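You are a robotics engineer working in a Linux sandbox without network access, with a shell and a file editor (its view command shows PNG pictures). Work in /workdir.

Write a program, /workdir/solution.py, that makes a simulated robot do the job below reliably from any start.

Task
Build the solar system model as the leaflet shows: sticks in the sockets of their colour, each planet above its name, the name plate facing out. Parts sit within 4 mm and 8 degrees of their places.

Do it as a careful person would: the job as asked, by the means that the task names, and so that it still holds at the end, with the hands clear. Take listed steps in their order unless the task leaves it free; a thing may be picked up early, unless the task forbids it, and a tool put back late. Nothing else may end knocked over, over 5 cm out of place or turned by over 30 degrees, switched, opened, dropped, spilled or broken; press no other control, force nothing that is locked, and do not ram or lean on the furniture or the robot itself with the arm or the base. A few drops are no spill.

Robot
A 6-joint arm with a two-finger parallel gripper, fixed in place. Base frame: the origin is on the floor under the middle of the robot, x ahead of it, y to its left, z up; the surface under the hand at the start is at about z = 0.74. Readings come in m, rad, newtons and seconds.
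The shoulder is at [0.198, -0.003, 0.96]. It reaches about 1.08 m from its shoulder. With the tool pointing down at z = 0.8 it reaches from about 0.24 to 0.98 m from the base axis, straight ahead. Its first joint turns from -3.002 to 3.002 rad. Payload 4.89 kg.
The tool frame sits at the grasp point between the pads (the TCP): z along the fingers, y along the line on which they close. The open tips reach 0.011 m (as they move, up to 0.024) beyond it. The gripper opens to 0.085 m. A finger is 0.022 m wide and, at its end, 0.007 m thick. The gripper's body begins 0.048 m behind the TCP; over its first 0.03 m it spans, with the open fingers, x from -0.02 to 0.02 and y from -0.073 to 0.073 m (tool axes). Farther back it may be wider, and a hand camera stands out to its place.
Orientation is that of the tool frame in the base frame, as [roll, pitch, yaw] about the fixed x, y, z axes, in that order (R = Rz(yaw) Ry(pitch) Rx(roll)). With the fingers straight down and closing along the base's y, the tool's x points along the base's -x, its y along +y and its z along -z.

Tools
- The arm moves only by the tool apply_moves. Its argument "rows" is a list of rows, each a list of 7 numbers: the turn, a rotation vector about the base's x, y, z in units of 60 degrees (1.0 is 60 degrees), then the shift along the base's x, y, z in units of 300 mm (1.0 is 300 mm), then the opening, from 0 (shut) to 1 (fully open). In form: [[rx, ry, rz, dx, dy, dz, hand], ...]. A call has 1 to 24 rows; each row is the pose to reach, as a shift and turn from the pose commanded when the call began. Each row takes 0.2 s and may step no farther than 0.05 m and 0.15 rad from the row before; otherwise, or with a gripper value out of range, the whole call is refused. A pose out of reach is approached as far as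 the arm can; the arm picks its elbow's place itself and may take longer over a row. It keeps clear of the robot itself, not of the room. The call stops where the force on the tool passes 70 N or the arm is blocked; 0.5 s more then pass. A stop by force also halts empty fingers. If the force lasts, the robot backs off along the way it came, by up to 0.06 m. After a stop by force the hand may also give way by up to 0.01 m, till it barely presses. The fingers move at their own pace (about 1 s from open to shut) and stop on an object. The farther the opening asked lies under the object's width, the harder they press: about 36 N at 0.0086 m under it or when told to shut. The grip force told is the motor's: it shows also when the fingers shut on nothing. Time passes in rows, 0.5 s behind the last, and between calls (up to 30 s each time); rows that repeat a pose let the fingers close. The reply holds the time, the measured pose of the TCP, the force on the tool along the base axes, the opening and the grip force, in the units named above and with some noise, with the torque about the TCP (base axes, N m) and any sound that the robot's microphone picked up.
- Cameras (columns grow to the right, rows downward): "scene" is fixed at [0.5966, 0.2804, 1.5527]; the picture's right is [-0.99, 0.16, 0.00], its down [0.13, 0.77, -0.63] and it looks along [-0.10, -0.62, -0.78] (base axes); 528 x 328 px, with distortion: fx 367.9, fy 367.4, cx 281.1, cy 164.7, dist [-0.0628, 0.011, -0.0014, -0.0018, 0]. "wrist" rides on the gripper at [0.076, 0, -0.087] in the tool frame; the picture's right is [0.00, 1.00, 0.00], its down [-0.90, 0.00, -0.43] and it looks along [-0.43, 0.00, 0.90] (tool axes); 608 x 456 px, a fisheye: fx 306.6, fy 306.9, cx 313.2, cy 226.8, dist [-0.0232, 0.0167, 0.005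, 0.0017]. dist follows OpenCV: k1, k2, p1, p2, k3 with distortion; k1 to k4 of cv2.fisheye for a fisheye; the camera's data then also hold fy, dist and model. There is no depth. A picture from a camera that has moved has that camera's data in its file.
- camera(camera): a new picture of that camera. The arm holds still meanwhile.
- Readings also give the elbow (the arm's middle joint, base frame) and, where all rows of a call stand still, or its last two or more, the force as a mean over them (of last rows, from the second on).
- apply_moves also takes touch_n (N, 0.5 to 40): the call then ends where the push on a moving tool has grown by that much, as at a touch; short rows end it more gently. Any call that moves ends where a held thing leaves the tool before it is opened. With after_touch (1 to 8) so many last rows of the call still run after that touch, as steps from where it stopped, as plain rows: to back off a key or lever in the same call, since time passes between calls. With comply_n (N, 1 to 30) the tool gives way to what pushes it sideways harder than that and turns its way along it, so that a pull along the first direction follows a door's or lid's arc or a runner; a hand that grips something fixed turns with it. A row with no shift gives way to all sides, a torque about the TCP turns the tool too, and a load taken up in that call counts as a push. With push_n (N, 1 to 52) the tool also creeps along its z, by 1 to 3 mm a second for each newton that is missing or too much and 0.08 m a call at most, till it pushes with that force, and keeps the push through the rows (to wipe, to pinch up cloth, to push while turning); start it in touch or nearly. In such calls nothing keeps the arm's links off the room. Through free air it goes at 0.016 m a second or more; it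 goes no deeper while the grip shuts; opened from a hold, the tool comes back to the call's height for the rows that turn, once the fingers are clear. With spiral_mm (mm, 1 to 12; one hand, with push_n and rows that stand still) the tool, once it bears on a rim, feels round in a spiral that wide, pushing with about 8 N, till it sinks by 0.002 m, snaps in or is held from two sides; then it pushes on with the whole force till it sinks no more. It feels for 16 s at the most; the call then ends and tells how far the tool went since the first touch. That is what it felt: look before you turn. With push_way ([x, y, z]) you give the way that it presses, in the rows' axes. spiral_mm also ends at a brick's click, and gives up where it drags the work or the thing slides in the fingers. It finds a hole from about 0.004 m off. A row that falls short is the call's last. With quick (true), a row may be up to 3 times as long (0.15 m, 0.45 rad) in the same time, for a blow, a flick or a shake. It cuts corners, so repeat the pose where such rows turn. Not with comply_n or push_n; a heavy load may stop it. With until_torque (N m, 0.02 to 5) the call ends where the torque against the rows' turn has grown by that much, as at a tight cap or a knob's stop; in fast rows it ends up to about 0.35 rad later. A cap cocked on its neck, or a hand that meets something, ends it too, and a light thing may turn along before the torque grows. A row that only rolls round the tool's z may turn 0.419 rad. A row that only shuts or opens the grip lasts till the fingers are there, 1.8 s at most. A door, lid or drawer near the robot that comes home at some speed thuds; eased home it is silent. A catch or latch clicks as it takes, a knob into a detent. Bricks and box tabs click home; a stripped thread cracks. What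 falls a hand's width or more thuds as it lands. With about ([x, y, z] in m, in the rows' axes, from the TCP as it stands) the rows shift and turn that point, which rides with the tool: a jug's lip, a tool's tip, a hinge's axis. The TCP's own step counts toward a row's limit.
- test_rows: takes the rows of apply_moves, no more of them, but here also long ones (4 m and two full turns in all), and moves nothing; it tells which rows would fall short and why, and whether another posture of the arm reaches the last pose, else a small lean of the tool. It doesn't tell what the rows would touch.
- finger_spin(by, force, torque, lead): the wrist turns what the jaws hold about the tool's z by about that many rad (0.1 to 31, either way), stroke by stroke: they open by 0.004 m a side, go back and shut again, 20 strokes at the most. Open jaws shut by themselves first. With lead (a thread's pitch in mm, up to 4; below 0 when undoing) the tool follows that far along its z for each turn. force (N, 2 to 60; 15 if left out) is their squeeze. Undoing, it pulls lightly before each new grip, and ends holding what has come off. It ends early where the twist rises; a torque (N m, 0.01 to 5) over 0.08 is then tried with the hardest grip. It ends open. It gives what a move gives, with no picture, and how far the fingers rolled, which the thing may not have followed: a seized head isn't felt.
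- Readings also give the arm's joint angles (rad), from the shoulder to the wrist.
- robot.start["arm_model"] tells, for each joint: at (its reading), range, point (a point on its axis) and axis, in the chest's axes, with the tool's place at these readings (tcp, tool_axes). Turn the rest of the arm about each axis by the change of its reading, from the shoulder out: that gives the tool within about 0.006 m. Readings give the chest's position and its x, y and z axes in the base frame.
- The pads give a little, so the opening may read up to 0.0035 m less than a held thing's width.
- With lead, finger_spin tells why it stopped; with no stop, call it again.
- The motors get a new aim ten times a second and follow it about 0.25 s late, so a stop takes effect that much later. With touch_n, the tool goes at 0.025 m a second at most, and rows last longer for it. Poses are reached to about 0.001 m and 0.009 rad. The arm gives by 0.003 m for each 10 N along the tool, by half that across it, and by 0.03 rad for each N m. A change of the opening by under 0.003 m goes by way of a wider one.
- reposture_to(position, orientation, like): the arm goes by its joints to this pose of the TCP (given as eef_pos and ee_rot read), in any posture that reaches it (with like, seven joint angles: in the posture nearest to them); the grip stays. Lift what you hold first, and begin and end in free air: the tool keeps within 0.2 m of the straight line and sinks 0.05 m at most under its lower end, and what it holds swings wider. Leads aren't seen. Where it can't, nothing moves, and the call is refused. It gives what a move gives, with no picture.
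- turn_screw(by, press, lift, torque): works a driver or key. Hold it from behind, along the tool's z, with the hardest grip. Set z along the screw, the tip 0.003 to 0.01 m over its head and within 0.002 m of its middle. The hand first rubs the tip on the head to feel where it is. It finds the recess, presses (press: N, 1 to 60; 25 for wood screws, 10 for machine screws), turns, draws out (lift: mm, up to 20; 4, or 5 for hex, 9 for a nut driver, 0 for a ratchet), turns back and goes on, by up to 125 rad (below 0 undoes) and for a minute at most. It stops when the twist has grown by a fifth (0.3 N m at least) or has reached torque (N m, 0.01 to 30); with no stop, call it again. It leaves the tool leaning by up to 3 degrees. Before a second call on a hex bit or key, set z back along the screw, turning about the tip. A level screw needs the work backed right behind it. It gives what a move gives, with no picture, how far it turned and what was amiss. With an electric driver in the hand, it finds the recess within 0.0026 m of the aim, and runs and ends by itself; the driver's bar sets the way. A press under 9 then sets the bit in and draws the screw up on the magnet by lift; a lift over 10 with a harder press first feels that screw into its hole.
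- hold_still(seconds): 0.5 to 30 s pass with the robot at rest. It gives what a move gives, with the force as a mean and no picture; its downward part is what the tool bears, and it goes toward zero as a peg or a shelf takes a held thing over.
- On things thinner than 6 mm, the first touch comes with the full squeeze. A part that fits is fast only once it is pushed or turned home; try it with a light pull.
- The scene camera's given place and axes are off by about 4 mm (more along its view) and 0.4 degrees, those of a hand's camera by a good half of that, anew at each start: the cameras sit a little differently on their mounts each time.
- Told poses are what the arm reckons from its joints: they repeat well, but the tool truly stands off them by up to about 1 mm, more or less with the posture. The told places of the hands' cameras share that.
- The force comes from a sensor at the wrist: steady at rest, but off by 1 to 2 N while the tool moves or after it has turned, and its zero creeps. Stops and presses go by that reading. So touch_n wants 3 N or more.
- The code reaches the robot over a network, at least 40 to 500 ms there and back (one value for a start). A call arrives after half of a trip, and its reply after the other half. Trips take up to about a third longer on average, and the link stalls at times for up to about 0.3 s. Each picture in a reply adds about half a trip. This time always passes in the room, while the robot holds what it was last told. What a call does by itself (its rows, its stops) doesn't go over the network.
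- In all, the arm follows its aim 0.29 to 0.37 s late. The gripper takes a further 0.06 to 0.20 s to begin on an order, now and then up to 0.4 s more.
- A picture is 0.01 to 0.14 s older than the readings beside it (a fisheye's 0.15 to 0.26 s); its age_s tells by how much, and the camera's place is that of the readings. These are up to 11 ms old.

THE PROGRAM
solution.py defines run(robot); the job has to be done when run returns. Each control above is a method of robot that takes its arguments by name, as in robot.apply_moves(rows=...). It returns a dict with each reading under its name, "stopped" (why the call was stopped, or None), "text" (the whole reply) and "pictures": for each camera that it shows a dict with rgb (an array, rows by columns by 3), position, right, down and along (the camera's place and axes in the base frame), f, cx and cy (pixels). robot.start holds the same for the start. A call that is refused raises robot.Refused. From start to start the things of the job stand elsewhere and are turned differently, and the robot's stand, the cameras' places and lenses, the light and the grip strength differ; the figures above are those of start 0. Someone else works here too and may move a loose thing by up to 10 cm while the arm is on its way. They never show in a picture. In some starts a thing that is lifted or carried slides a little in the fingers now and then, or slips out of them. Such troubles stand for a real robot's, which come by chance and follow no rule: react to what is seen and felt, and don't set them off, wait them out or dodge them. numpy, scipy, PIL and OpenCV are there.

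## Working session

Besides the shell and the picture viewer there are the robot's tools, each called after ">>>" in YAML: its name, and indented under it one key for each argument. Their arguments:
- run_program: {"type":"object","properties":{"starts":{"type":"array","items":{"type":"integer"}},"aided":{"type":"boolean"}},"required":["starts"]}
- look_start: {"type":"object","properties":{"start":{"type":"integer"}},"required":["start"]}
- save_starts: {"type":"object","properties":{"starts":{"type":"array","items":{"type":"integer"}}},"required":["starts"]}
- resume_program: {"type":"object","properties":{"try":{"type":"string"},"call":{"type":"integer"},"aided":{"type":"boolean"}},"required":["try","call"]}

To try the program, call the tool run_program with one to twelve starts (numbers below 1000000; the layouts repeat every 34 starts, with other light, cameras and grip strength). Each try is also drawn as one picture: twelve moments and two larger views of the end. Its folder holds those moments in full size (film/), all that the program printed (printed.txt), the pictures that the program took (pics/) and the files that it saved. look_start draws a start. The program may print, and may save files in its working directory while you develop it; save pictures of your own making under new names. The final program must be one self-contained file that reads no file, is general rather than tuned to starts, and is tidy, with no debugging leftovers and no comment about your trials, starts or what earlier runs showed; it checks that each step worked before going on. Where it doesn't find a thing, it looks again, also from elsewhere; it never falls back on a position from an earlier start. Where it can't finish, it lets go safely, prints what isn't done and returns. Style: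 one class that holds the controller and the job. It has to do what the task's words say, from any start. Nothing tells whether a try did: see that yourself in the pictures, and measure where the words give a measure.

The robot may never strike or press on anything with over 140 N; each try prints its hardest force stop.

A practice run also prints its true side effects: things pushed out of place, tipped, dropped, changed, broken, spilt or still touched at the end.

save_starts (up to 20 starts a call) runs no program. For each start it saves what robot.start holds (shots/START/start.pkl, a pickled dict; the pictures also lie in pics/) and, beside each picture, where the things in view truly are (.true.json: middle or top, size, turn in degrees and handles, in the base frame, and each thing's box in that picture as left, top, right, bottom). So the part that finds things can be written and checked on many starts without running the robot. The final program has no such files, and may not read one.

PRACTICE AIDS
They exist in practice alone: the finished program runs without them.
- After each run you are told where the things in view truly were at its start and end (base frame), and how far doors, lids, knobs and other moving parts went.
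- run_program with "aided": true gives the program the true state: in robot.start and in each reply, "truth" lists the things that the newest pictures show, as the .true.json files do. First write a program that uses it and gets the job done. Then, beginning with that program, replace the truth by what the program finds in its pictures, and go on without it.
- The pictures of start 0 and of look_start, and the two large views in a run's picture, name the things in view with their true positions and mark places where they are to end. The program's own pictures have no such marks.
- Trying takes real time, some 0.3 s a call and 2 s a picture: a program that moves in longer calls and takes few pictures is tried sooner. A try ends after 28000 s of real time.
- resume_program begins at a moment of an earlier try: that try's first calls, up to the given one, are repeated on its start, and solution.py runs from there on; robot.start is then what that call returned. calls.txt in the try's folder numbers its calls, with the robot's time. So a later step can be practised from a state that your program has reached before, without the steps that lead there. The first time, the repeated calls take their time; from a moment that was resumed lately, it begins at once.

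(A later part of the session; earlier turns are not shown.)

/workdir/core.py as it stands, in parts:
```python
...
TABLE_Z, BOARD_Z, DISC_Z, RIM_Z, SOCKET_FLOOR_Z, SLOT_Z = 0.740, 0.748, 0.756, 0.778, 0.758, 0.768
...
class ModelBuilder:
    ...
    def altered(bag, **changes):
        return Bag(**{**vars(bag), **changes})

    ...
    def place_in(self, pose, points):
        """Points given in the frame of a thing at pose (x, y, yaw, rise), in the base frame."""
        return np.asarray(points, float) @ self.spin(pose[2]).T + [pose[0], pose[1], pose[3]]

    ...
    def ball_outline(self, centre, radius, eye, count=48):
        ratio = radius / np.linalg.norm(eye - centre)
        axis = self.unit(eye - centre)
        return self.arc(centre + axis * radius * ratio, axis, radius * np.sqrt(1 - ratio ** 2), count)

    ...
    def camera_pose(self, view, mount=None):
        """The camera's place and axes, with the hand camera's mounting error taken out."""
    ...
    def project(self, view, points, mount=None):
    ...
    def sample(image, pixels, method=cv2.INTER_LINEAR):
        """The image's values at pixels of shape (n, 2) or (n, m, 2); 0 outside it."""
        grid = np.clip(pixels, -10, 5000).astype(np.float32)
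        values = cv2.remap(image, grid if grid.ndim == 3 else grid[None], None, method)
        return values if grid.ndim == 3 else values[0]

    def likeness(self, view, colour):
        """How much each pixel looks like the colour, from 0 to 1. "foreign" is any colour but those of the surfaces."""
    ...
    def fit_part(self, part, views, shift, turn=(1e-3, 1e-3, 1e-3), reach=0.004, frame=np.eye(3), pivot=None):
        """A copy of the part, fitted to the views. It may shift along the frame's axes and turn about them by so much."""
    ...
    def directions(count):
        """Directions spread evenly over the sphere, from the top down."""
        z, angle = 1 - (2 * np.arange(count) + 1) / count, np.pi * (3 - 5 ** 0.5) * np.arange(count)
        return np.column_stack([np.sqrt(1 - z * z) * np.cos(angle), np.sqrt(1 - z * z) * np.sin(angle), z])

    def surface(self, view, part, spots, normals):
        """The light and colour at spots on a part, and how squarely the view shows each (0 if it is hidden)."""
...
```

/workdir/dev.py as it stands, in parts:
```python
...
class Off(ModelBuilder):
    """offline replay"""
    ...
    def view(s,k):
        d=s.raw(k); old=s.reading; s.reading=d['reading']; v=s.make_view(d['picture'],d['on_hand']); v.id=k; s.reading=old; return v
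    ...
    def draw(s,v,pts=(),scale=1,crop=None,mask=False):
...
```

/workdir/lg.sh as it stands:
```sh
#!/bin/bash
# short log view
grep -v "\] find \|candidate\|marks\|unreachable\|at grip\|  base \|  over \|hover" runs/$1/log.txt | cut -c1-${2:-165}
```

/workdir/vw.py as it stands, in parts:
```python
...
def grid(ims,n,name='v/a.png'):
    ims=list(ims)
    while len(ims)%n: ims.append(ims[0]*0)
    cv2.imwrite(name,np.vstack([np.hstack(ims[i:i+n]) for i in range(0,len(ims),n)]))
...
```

```bash
cd /workdir; cat runs/020_start50/log.txt | cut -c1-200; ./lg.sh 020_start47 190 | sed -n '/install Mercury/,$p' | grep -v "  held \|  touch \|\] seat \|support" | awk '/shape/{n++; if(n%3!=2) next} {print}' | head -190
```

```text
[1s v1] find base [ 0.6021 -0.2277  3.9447 -0.0004] 1.3789 0.6310
[4s v2] find base [ 0.6008 -0.2264  3.9502 -0.0003] 1.4810 0.9430
[4s v2] find table [ 0.6991 -0.3674  0.7799 -0.    ] 0.3217 0.6871
[5s v4] find base [ 0.6019 -0.2278  3.9467 -0.0005] 1.2274 0.6242
[7s v5] find base [ 0.6008 -0.2262  3.9496 -0.0003] 1.5004 0.9497
[7s v5] find table [ 0.8901 -0.4629  2.3511  0.    ] 0.3157 0.3708
[372s v45] === install Mercury
[378s v46]       truth grey planet [ 0.306 -0.647  0.75 ] tilt 0 yaw -118.0 z [0.74, 0.76]
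[378s v46]   refit Mercury 1 [ 0.3073 -0.6473  0.7476] [0. 0. 1.] False 0.8542 0.5751
[380s v47]   refit Mercury 2 [ 0.3072 -0.6475  0.7482] [0. 0. 1.] False 0.9271 0.5448
[391s v48]   refit Mercury 3 [ 0.3073 -0.6475  0.7479] [0. 0. 1.] False 0.8819 0.5873
[397s v49]   refit Mercury 4 [ 0.3074 -0.6475  0.7479] [0. 0. 1.] False 0.9138 0.5863
[401s v50]   refit Mercury 5 [ 0.3074 -0.6475  0.748 ] [0. 0. 1.] False 0.9139 0.5648
[407s v50] grip Mercury [ 0.3074 -0.6475  0.7655] (array([0., 0., 0.]), np.float64(-2.356194490192345)) room 0.0149 gap 0.0340 direct True [ 0.  0. -1.]
[412s v51]   shut 0.0215 [0.2, -0.1, 1.2]
[423s v51] DROP Mercury [ 0.5598 -0.2456  0.9269]
[423s v51] lost Mercury [ 0.5598 -0.2456  0.9269]
[427s v52]       truth red stick [ 0.559 -0.247  0.783] tilt 0 yaw -130.0 z [0.758, 0.808]
[462s v60]       truth grey planet [ 0.561 -0.319  0.768] tilt 135 yaw 162.0 z [0.75, 0.785]
[462s v60]   refit Mercury 1 [ 0.5623 -0.3186  0.7682] [-0.3958 -0.293  -0.8703] True 1.0000 0.3747
[465s v61]   refit Mercury 2 [ 0.5623 -0.3186  0.7682] [-0.451  -0.2793 -0.8477] True 0.8637 0.2953
[474s v61] grip Mercury [ 0.5623 -0.3186  0.7885] (array([0., 0., 0.]), np.float64(-2.063499224482569)) room 0.0049 gap 0.0340 direct False [-0.5736  0.     -0.8192]
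[480s v62]   shut 0.0215 [-0.2, -0.7, 0.6]
[490s v62] set down Mercury [ 0.1759 -0.5727  0.7671] (array([-0.529 ,  0.3054,  0.    ]), np.float64(-2.094395102393196)) 0.0339
[495s v62]   down [ 0.     -0.0002  0.0001] [-0.1, -0.3, 1.4]
[502s v63]       truth grey planet [ 0.17  -0.584  0.75 ] tilt 100 yaw 139.0 z [0.734, 0.767]
[502s v63]   refit Mercury 1 [ 0.1719 -0.5842  0.75  ] [-0.8367 -0.4428 -0.3223] True 0.7025 0.5576
[505s v64]   refit Mercury 2 [ 0.172  -0.5843  0.75  ] [-0.823  -0.4909 -0.2857] True 0.8450 0.4954
[509s v64] grip Mercury [ 0.1687 -0.5877  0.7675] (array([ 0.1877, -0.1825,  0.    ]), np.float64(-2.3419648628539833)) room 0.0400 gap 0.0340 direct False [-0.309   0.     -0.9511]
[514s v65]   shut 0.0215 [0.0, -0.3, 1.4]
[519s v65] set down Mercury [ 0.1741 -0.5793  0.7684] (array([-0.2019,  0.2407,  0.    ]), np.float64(-2.443460952792061)) 0.0400
[524s v65]   down [ 0.0001 -0.0002 -0.0009] [0.0, 0.0, 1.3]
[531s v66]       truth grey planet [ 0.169 -0.583  0.751] tilt 66 yaw 107.0 z [0.733, 0.768]
[531s v66]   refit Mercury 1 [ 0.1712 -0.5829  0.7498] [-0.8735 -0.4091  0.2641] False 0.7813 0.7320
[534s v67]   refit Mercury 2 [ 0.1711 -0.5827  0.75  ] [-0.7526 -0.6167  0.231 ] True 0.8606 0.6095
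[544s v67] grip Mercury [ 0.1632 -0.5892  0.7677] (array([ 0.3319, -0.405 ,  0.    ]), np.float64(0.6864805174846305)) room 0.0400 gap 0.0340 direct False [ 0.6157 -0.     -0.788 ]
[550s v68]   shut 0.0215 [0.5, -0.7, 0.0]
[556s v68] set down Mercury [ 0.1766 -0.5714  0.7674] (array([-0.5744,  0.3316,  0.    ]), np.float64(1.0471975511965979)) 0.0309
[560s v68]   down [-0.0003  0.0001 -0.0004] [0.1, 0.0, 0.9]
[567s v69]       truth grey planet [ 0.17  -0.582  0.75 ] tilt 0 yaw 104.0 z [0.74, 0.76]
[567s v69]   refit Mercury 1 [ 0.1709 -0.5831  0.749 ] [0. 0. 1.] False 0.6587 0.7017
[570s v70]   refit Mercury 2 [ 0.1711 -0.5828  0.7476] [0. 0. 1.] False 0.8429 0.5917
[580s v71]   refit Mercury 3 [ 0.171  -0.5831  0.7478] [0. 0. 1.] False 0.8153 0.6027
[584s v72]   refit Mercury 4 [ 0.171  -0.583   0.7478] [0. 0. 1.] False 0.8502 0.5871
[589s v73]   refit Mercury 5 [ 0.1712 -0.583   0.7478] [0. 0. 1.] False 0.8583 0.5403
[594s v73] grip Mercury [ 0.1712 -0.583   0.7655] (array([0., 0., 0.]), np.float64(-0.7853981633974485)) room 0.0400 gap 0.0340 direct True [ 0.  0. -1.]
[599s v74]   shut 0.0207 [-0.1, 0.1, -0.7]
[609s v75]       truth grey planet [ 0.559 -0.248  0.851] tilt 0 yaw 98.0 z [0.841, 0.861]
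[620s v76]       truth grey planet [ 0.559 -0.247  0.806] tilt 0 yaw 98.0 z [0.796, 0.816]
[620s v76] check Mercury [ 0.0002  0.0004 -0.    ] [0. 0. 1.] 1.0000 0.5754
[620s v76] === end Mercury True real 740
[620s v76] === install Earth
[625s v77]       truth blue planet [ 0.391 -0.429  0.762] tilt 0 yaw -25.0 z [0.748, 0.776]
[625s v77]   refit Earth 1 [ 0.3923 -0.4299  0.759 ] [0. 0. 1.] True 0.8958 0.3281
[628s v78]   refit Earth 2 [ 0.3921 -0.4293  0.7606] [0. 0. 1.] True 0.8021 0.1734
[633s v78] grip Earth [ 0.3921 -0.4293  0.7729] (array([0., 0., 0.]), np.float64(-1.5707963267948968)) room 0.0079 gap 0.0420 direct True [ 0.  0. -1.]
[640s v79]   shut 0.0296 [-1.2, -0.2, 0.7]
[646s v80]       truth blue planet [ 0.645 -0.27   0.879] tilt 1 yaw -24.0 z [0.865, 0.894]
[658s v81]       truth blue planet [ 0.645 -0.271  0.83 ] tilt 0 yaw -23.0 z [0.816, 0.844]
[658s v81] check Earth [ 0.0001 -0.0003  0.    ] [0. 0. 1.] 1.0000 0.6425
[658s v81] === end Earth True real 772
[658s v81] === install Venus
[664s v82]       truth cream planet [ 0.276 -0.525  0.761] tilt 0 yaw -44.0 z [0.748, 0.774]
[664s v82]   refit Venus 1 [ 0.2778 -0.5257  0.7598] [0. 0. 1.] True 0.9792 0.6101
[667s v83]   refit Venus 2 [ 0.2778 -0.5258  0.7596] [0. 0. 1.] True 0.9064 0.4477
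[676s v83] grip Venus [ 0.2778 -0.5258  0.7731] (array([0., 0., 0.]), np.float64(-0.26179938779914935)) room 0.0043 gap 0.0400 direct True [ 0.  0. -1.]
[681s v84]   shut 0.0277 [-0.4, 0.0, 0.0]
[690s v84] DROP Venus [ 0.5174 -0.3787  0.8894]
[690s v84] lost Venus [ 0.5174 -0.3787  0.8894]
[734s v93]       truth cream planet [ 0.446 -0.444  0.761] tilt 113 yaw 15.0 z [0.738, 0.784]
[734s v93]   refit Venus 1 [ 0.4468 -0.4426  0.7605] [-0.1199 -0.9251 -0.3604] True 0.8261 0.5474
[740s v94]   refit Venus 2 [ 0.4467 -0.4426  0.7609] [-0.0971 -0.8421 -0.5305] True 0.8259 0.5447
[748s v94] grip Venus [ 0.4389 -0.4488  0.7751] (array([ 0.3796, -0.4786,  0.    ]), np.float64(-2.4709541908130985)) room 0.0052 gap 0.0400 direct False [-0.4384  0.     -0.8988]
[754s v95]   shut 0.0277 [-1.0, -0.8, 1.4]
[761s v95] set down Venus [ 0.2357 -0.6379  0.7701] (array([-0.2917,  0.3476,  0.    ]), np.float64(-2.4434609527920617)) 0.0309
[766s v95]   down [-0.0006  0.     -0.0008] [-0.2, 0.1, 1.1]
[773s v96]       truth cream planet [ 0.218 -0.653  0.753] tilt 113 yaw 27.0 z [0.73, 0.776]
[773s v96]   refit Venus 1 [ 0.2195 -0.6524  0.7529] [ 0.0675 -0.9038 -0.4227] True 0.9375 0.5721
[776s v97]   refit Venus 2 [ 0.2196 -0.6523  0.7531] [ 0.081  -0.9035 -0.4209] True 0.9375 0.6704
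[781s v97] grip Venus [ 0.22   -0.6575  0.7674] (array([0.3477, 0.0312, 0.    ]), np.float64(-1.4813275101498171)) room 0.0400 gap 0.0400 direct False [-0.342   0.     -0.9397]
[787s v98]   shut 0.0273 [-0.6, -1.0, 0.7]
[792s v98] set down Venus [ 0.2292 -0.6575  0.7686] (array([-0.3438, -0.0606,  0.    ]), np.float64(-1.3962634015954642)) 0.0400
[796s v98]   down [ 0.0004 -0.     -0.0003] [0.4, -0.7, 0.6]
[803s v99]   refit Venus 1 [ 0.2316 -0.6618  0.7539] [ 0.1677 -0.9521  0.2557] False 0.5163 -0.0027
[803s v99]   refit Venus 1 [ 0.2358 -0.7035  0.7528] [ 0.1331 -0.9056  0.4027] False 0.9167 0.7193
[812s v100]       truth cream planet [ 0.234 -0.702  0.753] tilt 113 yaw 30.0 z [0.73, 0.776]
[812s v100]   refit Venus 2 [ 0.2356 -0.7034  0.7526] [-0.1314  0.9156 -0.38  ] True 0.9062 0.7480
[816s v100] grip Venus [ 0.2361 -0.6996  0.7671] (array([-0.2599,  0.0312,  0.    ]), np.float64(1.451511090146403)) room 0.0400 gap 0.0400 direct False [-0.4067  0.     -0.9135]
[822s v101]   shut 0.0273 [0.7, -1.2, 0.3]
[826s v101] set down Venus [ 0.2492 -0.6878  0.7679] (array([ 0.4125, -0.0727,  0.    ]), np.float64(1.3962634015954636)) 0.0281
[831s v101]   down [-0.0004  0.0003 -0.0005] [0.9, 0.2, 0.2]
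[838s v102]       truth cream planet [ 0.252 -0.683  0.754] tilt 73 yaw -11.0 z [0.731, 0.776]
[838s v102]   refit Venus 1 [ 0.2536 -0.6842  0.7526] [-0.0191  0.9584  0.2847] False 0.8958 0.7535
[844s v103]   refit Venus 2 [ 0.2537 -0.6841  0.7526] [-0.0095  0.9505  0.3106] True 0.8229 0.7047
[848s v103] grip Venus [ 0.2536 -0.6756  0.7674] (array([-0.5236, -0.0052,  0.    ]), np.float64(-1.560782824382157)) room 0.0388 gap 0.0400 direct False [ 0.6691 -0.     -0.7431]
[854s v104]   shut 0.0277 [0.4, -0.2, 0.8]
[860s v104] set down Venus [ 0.2447 -0.692   0.7668] (array([ 0.6348, -0.3665,  0.    ]), np.float64(-2.0943951023931957)) 0.0299
[864s v104]   down [-0.0005 -0.0002 -0.0011] [0.2, 1.1, -0.1]
[872s v105]       truth cream planet [ 0.249 -0.684  0.753] tilt 0 yaw -66.0 z [0.74, 0.766]
[872s v105]   refit Venus 1 [ 0.2499 -0.6842  0.7515] [0. 0. 1.] True 1.0000 0.7217
[874s v106]   refit Venus 2 [ 0.25  -0.684  0.752] [0. 0. 1.] True 1.0000 0.7178
[878s v106] grip Venus [ 0.25   -0.684   0.7651] (array([0., 0., 0.]), np.float64(-2.0943951023931957)) room 0.0400 gap 0.0400 direct True [ 0.  0. -1.]
[884s v107]   shut 0.0277 [-0.3, 0.1, 0.2]
[892s v108]       truth cream planet [ 0.556 -0.354  0.877] tilt 0 yaw -52.0 z [0.864, 0.89]
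[904s v109]       truth cream planet [ 0.556 -0.354  0.829] tilt 0 yaw -52.0 z [0.816, 0.842]
[904s v109] check Venus [ 0.0004 -0.0002  0.    ] [0. 0. 1.] 0.9583 0.7137
[904s v109] === end Venus True real 959
[904s v109] === install Saturn
[907s v110]       truth yellow planet [ 0.561 -0.525  0.758] tilt 0 yaw 134.0 z [0.74, 0.777]
[907s v110]   refit Saturn 1 [ 0.5622 -0.5254  0.7556] [-0. -0.  1.] True 0.8333 0.6427
[910s v111]   refit Saturn 2 [ 0.5623 -0.5251  0.7566] [-0. -0.  1.] True 0.7810 0.5578
[916s v111] grip Saturn [ 0.5623 -0.5251  0.7631] (array([0., 0., 0.]), np.float64(-0.4302558546404748)) room 0.0161 gap 0.0574 direct True [ 0. -0. -1.]
[922s v112]   shut 0.0449 [0.7, -1.0, 0.0]
[929s v113]       truth yellow planet [ 0.617 -0.206  0.908] tilt 1 yaw 129.0 z [0.889, 0.926]
[940s v114]       truth yellow planet [ 0.618 -0.206  0.854] tilt 0 yaw 129.0 z [0.836, 0.873]
[940s v114] check Saturn [ 0.0003 -0.0001  0.    ] [-0.  0.  1.] 0.8800 0.5681
[940s v114] === end Saturn True real 996
[940s v114] === install Jupiter
[945s v115]       truth brown planet [ 0.491 -0.613  0.763] tilt 0 yaw -49.0 z [0.74, 0.787]
[945s v115]   refit Jupiter 1 [ 0.4958 -0.6129  0.7564] [0. 0. 1.] True 0.7500 0.6556
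[949s v116]   refit Jupiter 2 [ 0.4939 -0.6137  0.7615] [0. 0. 1.] True 0.6667 0.3341
[956s v116] grip Jupiter [ 0.4937 -0.6129  0.7709] (array([-0.0843, -0.0226,  0.    ]), np.float64(-1.3089969389957476)) room 0.0079 gap 0.0600 direct True [-0.0872  0.     -0.9962]
[963s v117]   shut 0.0468 [0.6, -0.2, 0.5]
[972s v117] DROP Jupiter [ 0.57   -0.4635  0.9263]
[972s v117] lost Jupiter [ 0.57   -0.4635  0.9263]
[1016s v126]       truth brown planet [ 0.582 -0.594  0.763] tilt 149 yaw 136.0 z [0.726, 0.8]
[1016s v126]   refit Jupiter 1 [ 0.5823 -0.5955  0.7594] [ 0.1205  0.4979 -0.8588] True 0.7561 0.5642
[1025s v127]   refit Jupiter 2 [ 0.5833 -0.5944  0.763 ] [ 0.1249  0.5004 -0.8568] True 0.6667 0.3847
[1040s v127] grip Jupiter [ 0.5826 -0.5948  0.7725] (array([ 0.0449, -0.0748,  0.    ]), np.float64(-2.6007988333409577)) room 0.0078 gap 0.0600 direct False [ 0.866 -0.    -0.5  ]
[1046s v128]   shut 0.0472 [0.5, 0.7, 0.0]
[1055s v128] set down Jupiter [ 0.2633 -0.6883  0.7689] (array([ 0.6731, -0.8022,  0.    ]), np.float64(-2.4434609527920617)) 0.0342
[1060s v128]   down [-0.0005 -0.0002 -0.0009] [0.7, -0.5, 0.2]
[1067s v129]       truth brown planet [ 0.266 -0.677  0.763] tilt 108 yaw 151.0 z [0.728, 0.798]
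[1067s v129]   refit Jupiter 1 [ 0.2661 -0.6787  0.7608] [-0.5234 -0.7895  0.3205] False 0.8333 0.5217
[1075s v130]   refit Jupiter 2 [ 0.2664 -0.6785  0.762 ] [ 0.5234  0.7895 -0.3205] True 0.7500 0.3462
[1080s v130] grip Jupiter [ 0.2664 -0.6785  0.7715] (array([0., 0., 0.]), np.float64(0.7235546564323019)) room 0.0357 gap 0.0600 direct False [-0.5736  0.     -0.8192]
[1086s v131]   shut 0.0468 [0.3, -0.1, 0.5]
[1091s v131] set down Jupiter [ 0.2663 -0.6859  0.7724] (array([ 0.3927, -0.4679,  0.    ]), np.float64(0.6981317007977319)) 0.0323
[1095s v131]   down [-0.0001 -0.0004 -0.001 ] [0.4, 0.7, 0.9]
[1101s v132]   refit Jupiter 1 [ 0.2807 -0.6782  0.7615] [-0.0378  0.291   0.956 ] True 0.4914 0.3213
[1104s v133]       truth brown planet [ 0.285 -0.667  0.763] tilt 128 yaw 152.0 z [0.725, 0.8]
[1104s v133]   refit Jupiter 2 [ 0.2769 -0.6795  0.7675] [ 0.2566  0.2206 -0.941 ] True 0.4191 0.1783
[1152s v142]   refit Jupiter 1 [ 0.2872 -0.6687  0.7584] [ 0.4722  0.6238 -0.6229] True 0.6250 0.6283
[1156s v143]   refit Jupiter 2 [ 0.2858 -0.668   0.7622] [ 0.4509  0.6168 -0.6452] True 0.6771 0.3681
[1164s v143] grip Jupiter [ 0.2858 -0.668   0.7717] (array([0., 0., 0.]), np.float64(-1.9402300886060078)) room 0.0290 gap 0.0600 direct False [ 0.8387 -0.     -0.5446]
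[1170s v144]   shut 0.0468 [0.2, -1.4, -1.0]
[1176s v144] set down Jupiter [ 0.2639 -0.6878  0.7693] (array([ 0.6395, -0.7621,  0.    ]), np.float64(-2.443460952792061)) 0.0340
[1181s v144]   down [ 0.0004  0.0001 -0.0014] [-1.1, -0.1, 0.5]
[1188s v145]   refit Jupiter 1 [ 0.2646 -0.6809  0.7613] [0.8116 0.5043 0.2948] False 0.3786 0.1519
[1188s v145]   refit Jupiter 1 [ 0.2859 -0.6669  0.7605] [-0.654  -0.4189  0.6299] False 0.8333 0.6070
[1196s v146]       truth brown planet [ 0.285 -0.666  0.763] tilt 128 yaw 132.0 z [0.725, 0.8]
[1196s v146]   refit Jupiter 2 [ 0.2862 -0.6667  0.7621] [ 0.6459  0.4123 -0.6426] True 0.6979 0.4198
[1201s v146] grip Jupiter [ 0.2889 -0.6649  0.7711] (array([-0.1878,  0.2942,  0.    ]), np.float64(0.568128204041469)) room 0.0243 gap 0.0600 direct False [-0.5736  0.     -0.8192]
[1208s v147]   shut 0.0456 [0.6, 1.5, 1.4]
[1213s v147] set down Jupiter [ 0.2657 -0.6863  0.7717] (array([ 0.3927, -0.4679,  0.    ]), np.float64(0.6981317007977319)) 0.0323
[1217s v147]   down [-0.0001  0.0003 -0.0012] [0.2, -0.7, 0.5]
[1224s v148]       truth brown planet [ 0.276 -0.676  0.763] tilt 88 yaw 129.0 z [0.733, 0.793]
[1224s v148]   refit Jupiter 1 [ 0.2786 -0.6766  0.7593] [0.7637 0.6452 0.0213] False 0.7292 0.6060
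[1231s v149]   refit Jupiter 2 [ 0.2776 -0.677   0.762 ] [0.7707 0.6365 0.0307] True 0.6667 0.3635
[1236s v149] grip Jupiter [ 0.2812 -0.674   0.7702] (array([-0.3334,  0.4037,  0.    ]), np.float64(-2.4512592395557)) room 0.0256 gap 0.0600 direct False [ 0.848  -0.     -0.5299]
[1242s v150]   shut 0.0456 [0.3, 0.4, -0.4]
[1248s v150] set down Jupiter [ 0.2636 -0.6881  0.7687] (array([ 0.6507, -0.7755,  0.    ]), np.float64(-2.443460952792061)) 0.0342
[1253s v150]   down [ 0.      0.0001 -0.0015] [-0.1, -0.8, 0.4]
[1261s v151]       truth brown planet [ 0.269 -0.684  0.763] tilt 0 yaw 115.0 z [0.74, 0.787]
[1261s v151]   refit Jupiter 1 [ 0.2669 -0.6859  0.7555] [0. 0. 1.] True 0.8333 0.6866
[1264s v152]   refit Jupiter 2 [ 0.2695 -0.6848  0.7618] [0. 0. 1.] True 0.7500 0.3216
[1269s v152] grip Jupiter [ 0.2695 -0.6848  0.7713] (array([0., 0., 0.]), np.float64(-2.356194490192345)) room 0.0299 gap 0.0600 direct True [ 0.  0. -1.]
[1311s v162]   refit Jupiter 1 [ 0.273  -0.6837  0.7558] [0. 0. 1.] True 0.8542 0.7328
[1314s v163]   refit Jupiter 2 [ 0.2729 -0.6839  0.7611] [0. 0. 1.] True 0.5683 0.3740
[1319s v163] grip Jupiter [ 0.2729 -0.6839  0.7706] (array([0., 0., 0.]), np.float64(0.0)) room 0.0363 gap 0.0600 direct True [ 0.  0. -1.]
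[1326s v164]   shut 0.0468 [0.0, -0.6, 0.8]
[1334s v165]       truth brown planet [ 0.612 -0.382  0.919] tilt 1 yaw 114.0 z [0.895, 0.943]
[1347s v166]       truth brown planet [ 0.614 -0.379  0.859] tilt 0 yaw 114.0 z [0.836, 0.883]
[1347s v166] check Jupiter [ 0.0005  0.0014 -0.0001] [0. 0. 1.] 0.5833 0.3101
[1347s v166] === end Jupiter True real 1302
[1347s v166] === install Neptune
[1351s v167]   refit Neptune 1 [ 0.3629 -0.2669  0.753 ] [0. 0. 1.] True 1.0000 0.8244
[1353s v168]   refit Neptune 2 [ 0.3622 -0.2669  0.7551] [0. 0. 1.] True 0.9583 0.5938
[1358s v168] grip Neptune [ 0.3622 -0.2669  0.7665] (array([0., 0., 0.]), np.float64(0.0)) room 0.0127 gap 0.0460 direct True [ 0.  0. -1.]
[1364s v169]   shut 0.0328 [0.8, -0.2, 0.7]
[1382s v171] check Neptune [ 0.0004 -0.0004 -0.0001] [0. 0. 1.] 1.0000 0.8252
[1382s v171] === end Neptune True real 1340
[1382s v171] === install Uranus
[1386s v172]       truth teal planet [ 0.485 -0.484  0.765] tilt 0 yaw 39.0 z [0.748, 0.782]
[1386s v172]   refit Uranus 1 [ 0.4858 -0.4837  0.7637] [0. 0. 1.] True 0.9375 0.6622
[1389s v173]   refit Uranus 2 [ 0.486  -0.4837  0.7634] [0. 0. 1.] True 0.9062 0.5775
[1395s v173] grip Uranus [ 0.486  -0.4837  0.7786] (array([0., 0., 0.]), np.float64(-0.7853981633974485)) room 0.0080 gap 0.0470 direct True [ 0.  0. -1.]
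[1401s v174]   shut 0.0335 [-0.6, 0.3, 0.8]
[1408s v174] DROP Uranus [ 0.4832 -0.4116  0.9382]
[1408s v174] lost Uranus [ 0.4832 -0.4116  0.9382]
[1451s v183]       truth teal planet [ 0.485 -0.485  0.765] tilt 0 yaw 24.0 z [0.748, 0.782]
[1451s v183]   refit Uranus 1 [ 0.4861 -0.485   0.7634] [0. 0. 1.] True 0.9375 0.6797
[1454s v184]   refit Uranus 2 [ 0.4863 -0.4849  0.763 ] [0. 0. 1.] True 0.8542 0.5831
[1460s v184] grip Uranus [ 0.4863 -0.4849  0.7782] (array([0., 0., 0.]), np.float64(-0.7853981633974486)) room 0.0076 gap 0.0470 direct True [ 0.  0. -1.]
[1466s v185]   shut 0.0335 [-0.3, 0.0, 0.5]
[1472s v186]       truth teal planet [ 0.479 -0.338  0.925] tilt 1 yaw 24.0 z [0.908, 0.943]
```

```bash
cd /workdir && sed -n '/=== install ring/,$p' runs/020_start47/log.txt | grep -v "\] find \|unreachable" | cut -c1-190 | head -70; python3 - <<'EOF'
from dev import *
import vw
o=Off('020_start50',2)
ims=[o.draw(o.view(k)) for k in (0,1,2)]
ims[0]=cv2.resize(ims[0],(608,456))
f=cv2.imread('runs/020_start47/film.png'); print(f.shape)
vw.grid(ims,3)
EOF
```

```text
[1483s v187] === install ring
[1488s v187] grip ring [ 0.2778 -0.4116  0.7711] (array([0., 0., 0.]), np.float64(-0.7853981633974485)) room 0.0068 gap 0.0714 direct True [ 0.  0. -1.]
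[1488s v188]       truth planet ring [ 0.277 -0.412  0.758] tilt 0 yaw -135.0 z [0.756, 0.761]
[1488s v188]   hover [ 0.2782 -0.412   0.7578] [ 0.0004 -0.0004 -0.    ] [-0.0001 -0.0017  1.    ] 0.7812 0.8042
[1492s v188]   at grip [ 0.0004 -0.0006 -0.0009] [-1.2, -0.1, 0.4]
[1494s v188]   shut 0.0589 [-0.3, -0.1, 0.1]
[1504s v188] DROP ring [ 0.5977 -0.2181  0.9302]
[1504s v188] lost ring [ 0.5977 -0.2181  0.9302]
[1538s v196]    candidate ring [ 0.7699 -0.1964  0.7504] 0.1742 0.2885 0.1281 0.0872
[1538s v196]    candidate ring [ 0.5435 -0.26    0.7584] 0.1293 0.2698 0.1326 0.0706
[1538s v196]    candidate ring [ 0.6464 -0.09    0.7507] 0.1234 0.2992 0.0404 0.0490
[1538s v196]    candidate ring [ 0.8628 -0.0788  0.7499] 0.1794 0.3198 0.0671 0.0788
[1538s v196]    candidate ring [ 0.7697 -0.1963  0.7503] 0.1686 0.2789 0.1286 0.0829
[1538s v196]    candidate ring [ 0.3774 -0.6471  0.7505] 0.1672 0.3547 0.0946 0.0929
[1538s v196]    candidate ring [ 0.2039 -0.4751  0.7504] 0.1600 0.3187 0.0729 0.0742
[1572s v204]    candidate ring [ 0.7705 -0.1955  0.7506] 0.1809 0.2720 0.1451 0.0886
[1572s v204]    candidate ring [ 0.5443 -0.2586  0.7581] 0.1429 0.2641 0.1552 0.0787
[1572s v204]    candidate ring [ 0.6449 -0.0891  0.7506] 0.1238 0.3027 0.0440 0.0508
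[1572s v204]    candidate ring [ 0.8635 -0.0807  0.7502] 0.1796 0.3384 0.0683 0.0839
[1572s v204]    candidate ring [ 0.7712 -0.1931  0.7504] 0.1732 0.2093 0.1316 0.0638
[1572s v204]    candidate ring [ 0.378  -0.6457  0.7507] 0.1649 0.3160 0.0850 0.0790
[1572s v204]    candidate ring [ 0.2089 -0.4704  0.7505] 0.1587 0.2144 0.0142 0.0371
[1606s v212]    candidate ring [ 0.7683 -0.1953  0.7504] 0.1791 0.2820 0.1056 0.0803
[1606s v212]    candidate ring [ 0.5434 -0.2595  0.7585] 0.1413 0.2949 0.1296 0.0799
[1606s v212]    candidate ring [ 0.646  -0.0898  0.7506] 0.1262 0.2508 0.0469 0.0434
[1606s v212]    candidate ring [ 0.8627 -0.0801  0.7499] 0.1767 0.4030 0.0560 0.0937
[1606s v212]    candidate ring [ 0.7698 -0.1928  0.7502] 0.1706 0.2513 0.1096 0.0704
[1606s v212]    candidate ring [ 0.3772 -0.6461  0.7506] 0.1638 0.3272 0.0766 0.0786
[1606s v212]    candidate ring [ 0.2047 -0.4731  0.7505] 0.1590 0.2821 0.0960 0.0719
[1640s v220]    candidate ring [ 0.7702 -0.1959  0.7503] 0.1711 0.2686 0.1244 0.0794
[1640s v220]    candidate ring [ 0.544  -0.2593  0.758 ] 0.1263 0.2959 0.1252 0.0744
[1640s v220]    candidate ring [ 0.6449 -0.0894  0.7507] 0.1212 0.2991 0.0459 0.0500
[1640s v220]    candidate ring [ 0.8636 -0.0812  0.7501] 0.1804 0.3428 0.0601 0.0825
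[1640s v220]    candidate ring [ 0.7702 -0.1955  0.7507] 0.1641 0.2570 0.1298 0.0755
[1640s v220]    candidate ring [ 0.3746 -0.6467  0.7508] 0.1630 0.2677 0.0451 0.0557
[1640s v220]    candidate ring [ 0.2051 -0.4737  0.7504] 0.1586 0.3460 0.0647 0.0773
[1640s v220] === end ring False real 1526
[1640s v220] === install white stick of Sun
[1648s v220] grip white stick of Sun [ 0.8193 -0.1326  0.8691] (array([0., 0., 0.]), np.float64(-1.3089969389957474)) room 0.0400 gap 0.0240 direct True [ 0.  0. -1.]
[1648s v221]   hover [ 0.82   -0.1325  0.8126] [0.0008 0.0001 0.    ] [ 0.0014 -0.0016  1.    ] 0.9348 0.6253
[1652s v221]   at grip [ 0.001  -0.0004 -0.0006] [0.1, 0.4, 0.6]
[1654s v221]   shut 0.0121 [0.4, -0.4, 1.7]
[1662s v221] DROP white stick of Sun [ 0.5804 -0.2962  0.997 ]
[1662s v221] lost white stick of Sun [ 0.5804 -0.2962  0.997 ]
[1667s v222]       truth starry model base [ 0.58  -0.297  0.759] tilt 0 yaw -135.0 z [0.74, 0.778]
[1667s v222] check white stick of Sun [-0.0002 -0.0003 -0.    ] [-0.0034 -0.0066  1.    ] 0.2600 0.0489
[1674s v223] check white stick of Sun [-0.001   0.0008 -0.    ] [-0.0121  0.0093  0.9999] 0.1659 -0.0136
[1684s v224] check white stick of Sun [-0.0007 -0.0025 -0.0001] [-0.0097 -0.033   0.9994] 0.3250 0.0320
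[1722s v232]    candidate white stick of Sun [ 0.5729 -0.28    0.7626] 0.7496 0.9805 0.7383 1.4589
[1722s v232]    candidate white stick of Sun [ 0.5546 -0.2958  0.7623] 0.4116 0.6682 0.4565 0.5801
[1722s v232]    candidate white stick of Sun [ 0.5906 -0.2646  0.7623] 0.4058 0.7171 0.4693 0.6275
[1722s v232]    candidate white stick of Sun [ 0.5326 -0.3147  0.762 ] 0.3362 0.5823 0.3265 0.3859
[1722s v232]    candidate white stick of Sun [ 0.6056 -0.2589  0.8211] 0.1944 0.4461 0.1891 0.1711
[1722s v232]    candidate white stick of Sun [ 0.5812 -0.2938  0.8217] 0.1654 0.2711 0.0626 0.0618
[1722s v232]    candidate white stick of Sun [ 0.6066 -0.2155  0.8216] 0.1601 0.3150 0.0045 0.0518
[1722s v232]    candidate white stick of Sun [ 0.577  -0.2592  0.8207] 0.1418 0.2548 -0.0468 0.0361
[1754s v237]   shape white stick of Sun 5 [ 0.5729 -0.2799  0.7635] [ 0.7579  0.6524 -0.0011] 0.8732 0.5781
[1754s v237]   shape white stick of Sun 5 [ 0.5729 -0.2799  0.7635] [ 0.758   0.6523 -0.0011] 0.8826 0.5783
[1754s v237]   shape white stick of Sun 5 [ 0.574  -0.2909  0.8674] [-0.9979 -0.0384  0.0522] 0.3662 0.0289
[1754s v237] clear away ring
[1788s v242]   shape ring 5 [ 0.5973 -0.2158  0.7873] [-0.0044 -0.0763  0.9971] 0.3364 -0.0015
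[1788s v242]   shape ring 5 [ 0.6036 -0.2187  0.7846] [ 0.0408 -0.0526  0.9978] 0.3230 0.0014
[1788s v242]   shape ring 5 [ 0.5462 -0.2514  0.7938] [0.9742 0.112  0.196 ] 0.2760 0.0434
[1788s v242] clear away Mercury
[1796s v242] grip Mercury [ 0.5601 -0.2462  0.8166] (array([0., 0., 0.]), np.float64(-2.356194490192345)) room 0.0065 gap 0.0340 direct True [ 0.  0. -1.]
[1796s v243]   hover [ 0.5619 -0.2464  0.8044] [ 0.0018 -0.0003  0.    ] [0. 0. 1.] 0.8505 0.7110
[1801s v243]   at grip [-0.0005 -0.0004  0.0074] [0.8, -0.3, -0.4]
[1802s v243] clear away red stick of Mercury
[1836s v248]   shape white stick of Sun 5 [ 0.5731 -0.2797  0.7634] [ 0.7572  0.6532 -0.0005] 0.8686 0.5333
[1836s v248]   shape white stick of Sun 5 [ 0.5731 -0.2797  0.7634] [ 0.7571  0.6533 -0.0007] 0.8683 0.5335
(1000, 1280, 3)
```

View /workdir/v/a.png

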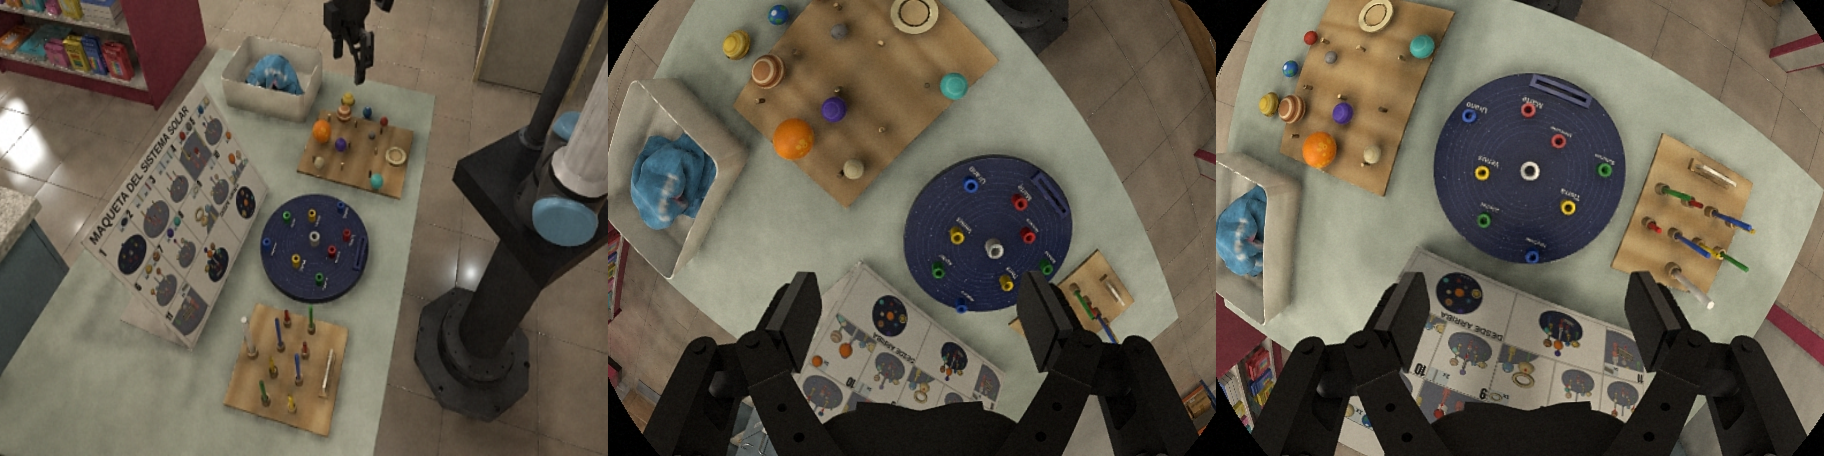

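```bash
cd /workdir && python3 - <<'EOF'
from dev import *
import vw
o=Off('020_start47',190)
c=np.array([0.545,-0.26,0.78])
vw.grid([o.draw(o.view(k),[],2,(c,400)) for k in (189,190,191,193,238,239,240,241)],4)
EOF
```

```text
(no output)
```

View /workdir/v/a.png

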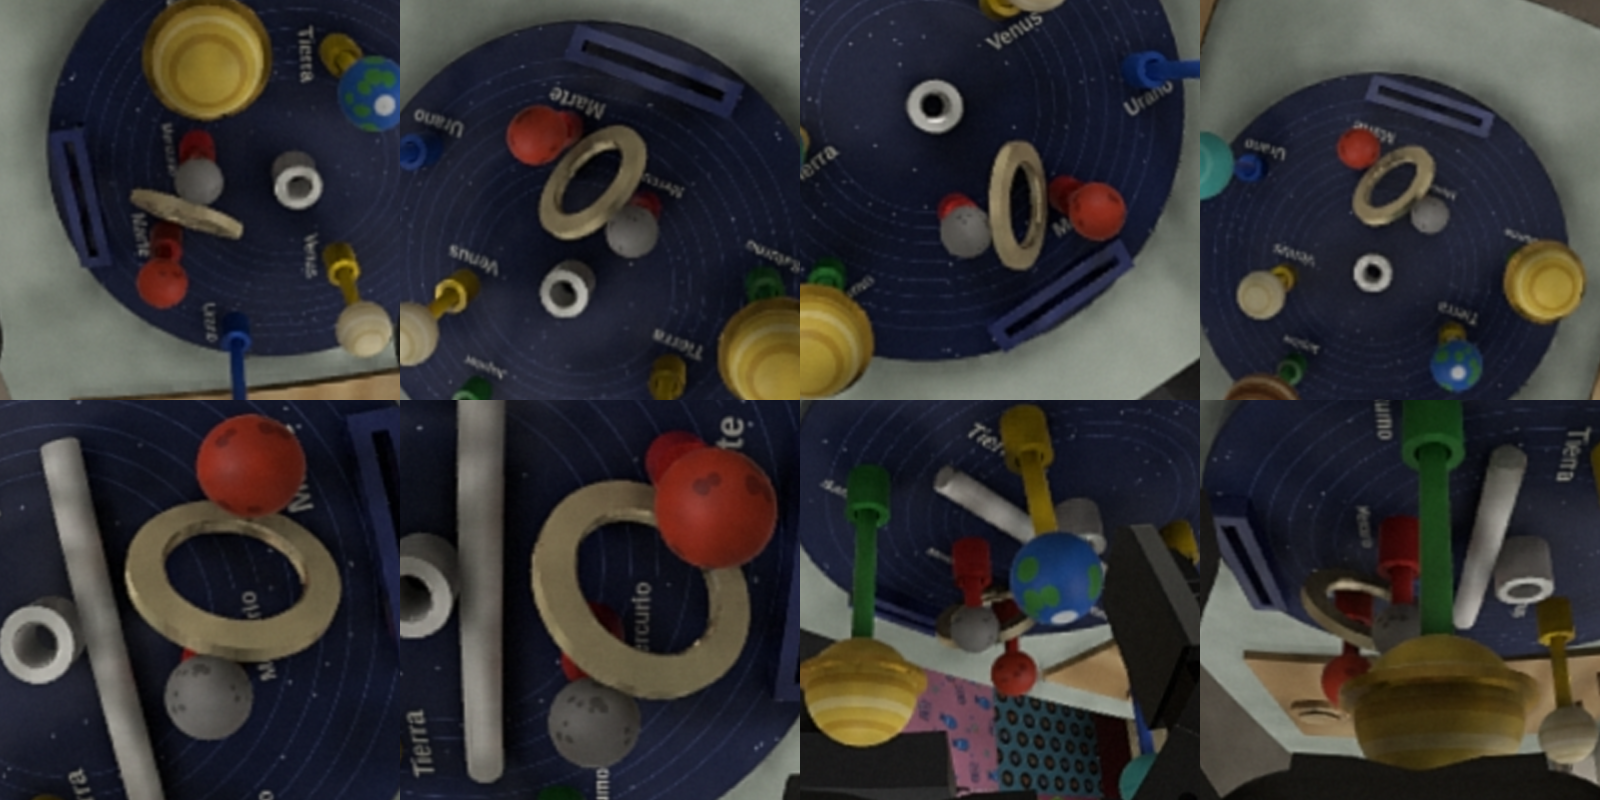

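```bash
cd /workdir && grep "v15[1-3]\]\|v16[2-6]\]" runs/020_start47/log.txt | cut -c1-170; python3 - <<'EOF'
from dev import *
import vw
ims=[]
for k,c in ((151,[0.2695,-0.6845,0.763]),(152,[0.2695,-0.6845,0.763]),(153,[0.2695,-0.6845,0.763]),(166,[0.615,-0.379,0.859])):
    o=Off('020_start47',k); v=o.view(k); p=[p for p in o.parts if p.name=='Jupiter'][0]; c=np.array(c)
    f=o.fit_part(o.altered(p,centre=c),[v],(0.003,0.003,0.002),reach=0.004); print(f.centre,f.share,f.contrast)
    ims.append(o.draw(v,[o.ball_outline(f.centre,0.024,o.camera_pose(v)[0])],3,(c,400)))
    v2=o.altered(v,lens=dict(v.lens,rgb=np.repeat((o.likeness(v,'brown')*255).astype('u1')[...,None],3,2)))
    ims.append(o.draw(v2,[],3,(c,400)))
vw.grid(ims[::2]+ims[1::2],4)
EOF
```

```text
[1261s v151]       truth brown planet [ 0.269 -0.684  0.763] tilt 0 yaw 115.0 z [0.74, 0.787]
[1261s v151]     marks 0.2688 [-0.8029 -0.4579 -0.3817] 0.0000 [0.0258 0.     0.9997] 0.5652 [0.0415 0.0354 0.9985]
[1261s v151]   refit Jupiter 1 [ 0.2669 -0.6859  0.7555] [0. 0. 1.] True 0.8333 0.6866
[1264s v152]     marks 0.3514 [ 0.0086 -0.8535 -0.521 ] 0.0000 [0.0258 0.     0.9997] 0.5130 [0.0214 0.033  0.9992]
[1264s v152]   refit Jupiter 2 [ 0.2695 -0.6848  0.7618] [0. 0. 1.] True 0.7500 0.3216
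[1269s v152] grip Jupiter [ 0.2695 -0.6848  0.7713] (array([0., 0., 0.]), np.float64(-2.356194490192345)) room 0.0299 gap 0.0600 direct True [ 0.  0. -1.]
[1269s v153]   hover [ 0.2669 -0.6872  0.7618] [-0.0026 -0.0024 -0.    ] [0. 0. 1.] 0.3400 0.2576
[1311s v162]     marks 0.2495 [ 0.173   0.8686 -0.4643] 0.0000 [0.0258 0.     0.9997] 0.5705 [-0.0504 -0.0104  0.9987]
[1311s v162]   refit Jupiter 1 [ 0.273  -0.6837  0.7558] [0. 0. 1.] True 0.8542 0.7328
[1314s v163]     marks 0.3158 [-0.1755  0.7972 -0.5777] 0.0000 [0.0258 0.     0.9997] 0.4025 [-0.1395 -0.0218  0.99  ]
[1314s v163]   refit Jupiter 2 [ 0.2729 -0.6839  0.7611] [0. 0. 1.] True 0.5683 0.3740
[1319s v163] grip Jupiter [ 0.2729 -0.6839  0.7706] (array([0., 0., 0.]), np.float64(0.0)) room 0.0363 gap 0.0600 direct True [ 0.  0. -1.]
[1319s v164]   hover [ 0.2708 -0.6839  0.7611] [-0.0021 -0.     -0.    ] [0. 0. 1.] 0.7708 0.2495
[1324s v164]   at grip [ 0.0001 -0.0001  0.0002] [0.5, 0.2, 0.8]
[1326s v164]   shut 0.0468 [0.0, -0.6, 0.8]
[1334s v164] seat Jupiter [ 0.6152 -0.38    0.8685] (array([0., 0., 0.]), np.float64(0.0)) room 0.0197
[1334s v165]       truth brown planet [ 0.612 -0.382  0.919] tilt 1 yaw 114.0 z [0.895, 0.943]
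[1334s v165]   held [-0.0001 -0.0003  0.0002] [ 0. -0. -0.] 0.7273 0.4479
[1334s v165]   base [-0.0005 -0.0002 -0.0018 -0.    ] 0.8669
[1334s v165]   support [-0.0001 -0.0004  0.    ] [-0.0042 -0.0007  1.    ] 0.8333 0.5274
[1339s v165]   over [0.0003 0.0002 0.0031] [-0.0004 -0.003   0.    ]
[1342s v165]   touch [ 0.0006 -0.0002 -0.0016] [-0.3, 1.2, 1.1]
[1347s v166]       truth brown planet [ 0.614 -0.379  0.859] tilt 0 yaw 114.0 z [0.836, 0.883]
[1347s v166] check Jupiter [ 0.0005  0.0014 -0.0001] [0. 0. 1.] 0.5833 0.3101
[1347s v166] === end Jupiter True real 1302
[1347s v166] === install Neptune
[ 0.2678 -0.6854  0.7579] 0.6875 0.5784741571793953
[ 0.2696 -0.6846  0.762 ] 0.8958333333333334 0.32484053696195286
[ 0.2679 -0.6864  0.7591] 0.7083333333333334 0.2899732766672969
[ 0.6178 -0.3789  0.8555] 0.5416666666666666 0.305905510749047
```

View /workdir/v/a.png

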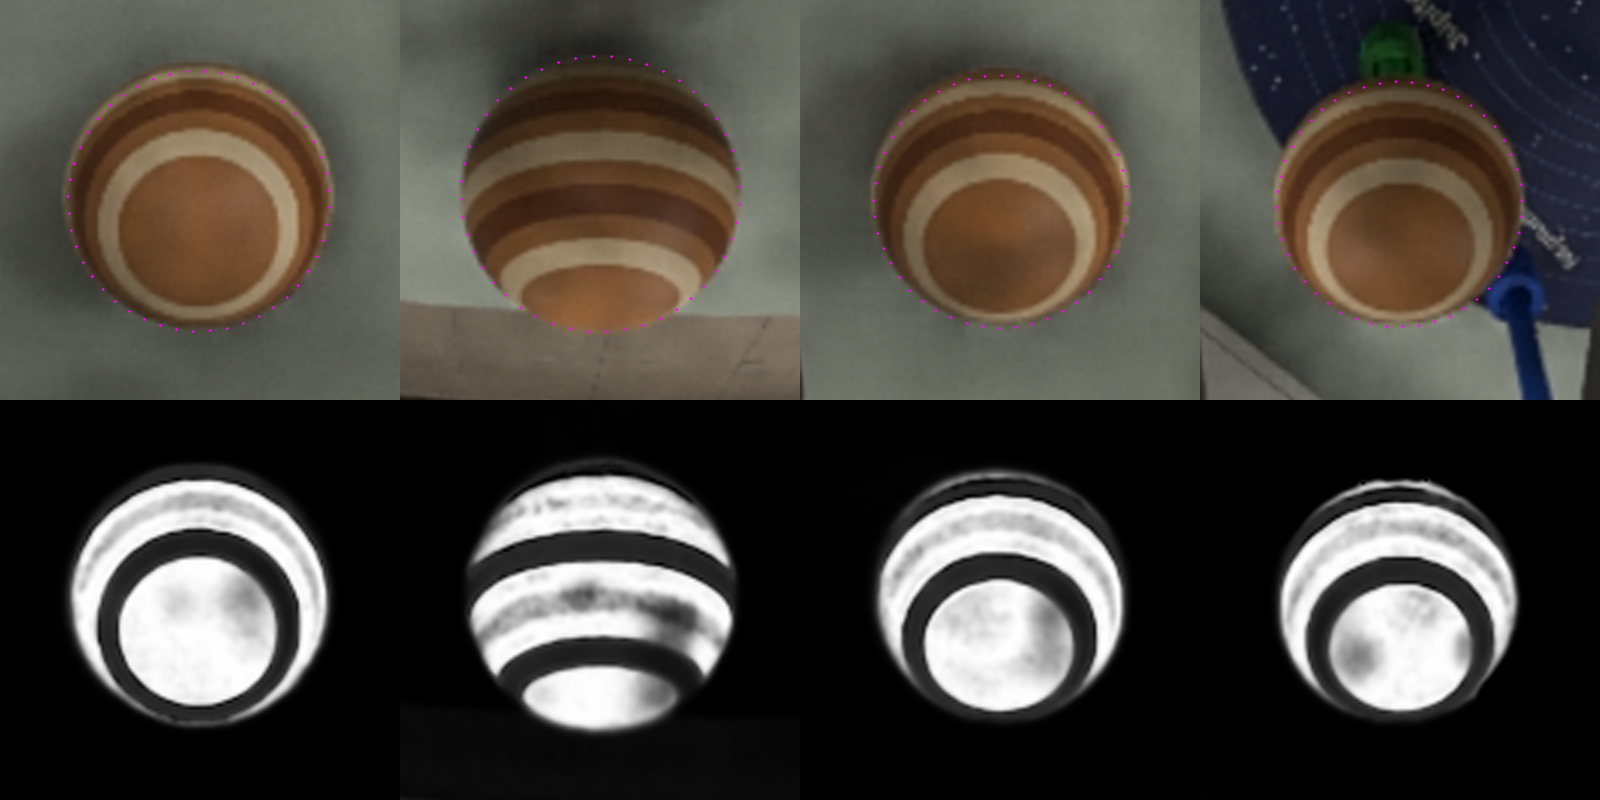

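```bash
cd /workdir && python3 - <<'EOF'
from dev import *
import glob
for f in sorted(glob.glob('runs/0[12]*/log.txt')):
    L=open(f).read()
    for m in list(re.finditer(r'v(\d+)\]   refit Jupiter 2 \[(.*?)\] \[(.*?)\]',L))[:1]:
        k=int(m.group(1)); o=Off(f.split('/')[1],k); v=o.view(k); c=np.array(m.group(2).split(),float); ax=np.array(m.group(3).split(),float)
        p=[p for p in o.parts if p.name=='Jupiter'][0]; p.centre=c
        d=o.directions(6000); li,ch,fa=o.surface(v,p,c+0.024*d,d); lat=np.degrees(np.arccos(d@ax))
        print(f,[ (a,np.round(np.median(ch[(fa>0.4)&(abs(lat-a)<2)],0),2).tolist()) for a in (20,36,48,60,84) if ((fa>0.4)&(abs(lat-a)<2)).any()])
        w=o.place_in(o.things['tray'],np.array([[x,y,BOARD_Z] for x in np.linspace(-.11,.11,20) for y in np.linspace(-.14,.14,20)])); px=o.project(v,w); ok=o.sample(v.free,px)>0.9
        if ok.sum()>10: print('    wood',np.median(o.sample(v.chroma,px)[ok]-o.tint,0))
EOF
```

```text
runs/018_start3/log.txt [(20, [0.4099999964237213, -0.3400000035762787]), (36, [0.23999999463558197, -0.20000000298023224]), (48, [0.4699999988079071, -0.3700000047683716]), (60, [0.4399999976158142, -0.4099999964237213]), (84, [0.49000000953674316, -0.5199999809265137])]
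    wood [ 0.2492 -0.2718]
runs/020_start47/log.txt [(20, [0.36000001430511475, -0.23999999463558197]), (36, [0.17000000178813934, -0.15000000596046448]), (48, [0.4000000059604645, -0.3400000035762787]), (60, [0.47999998927116394, -0.3700000047683716]), (84, [0.3499999940395355, -0.36000001430511475])]
    wood [ 0.2412 -0.2595]
```

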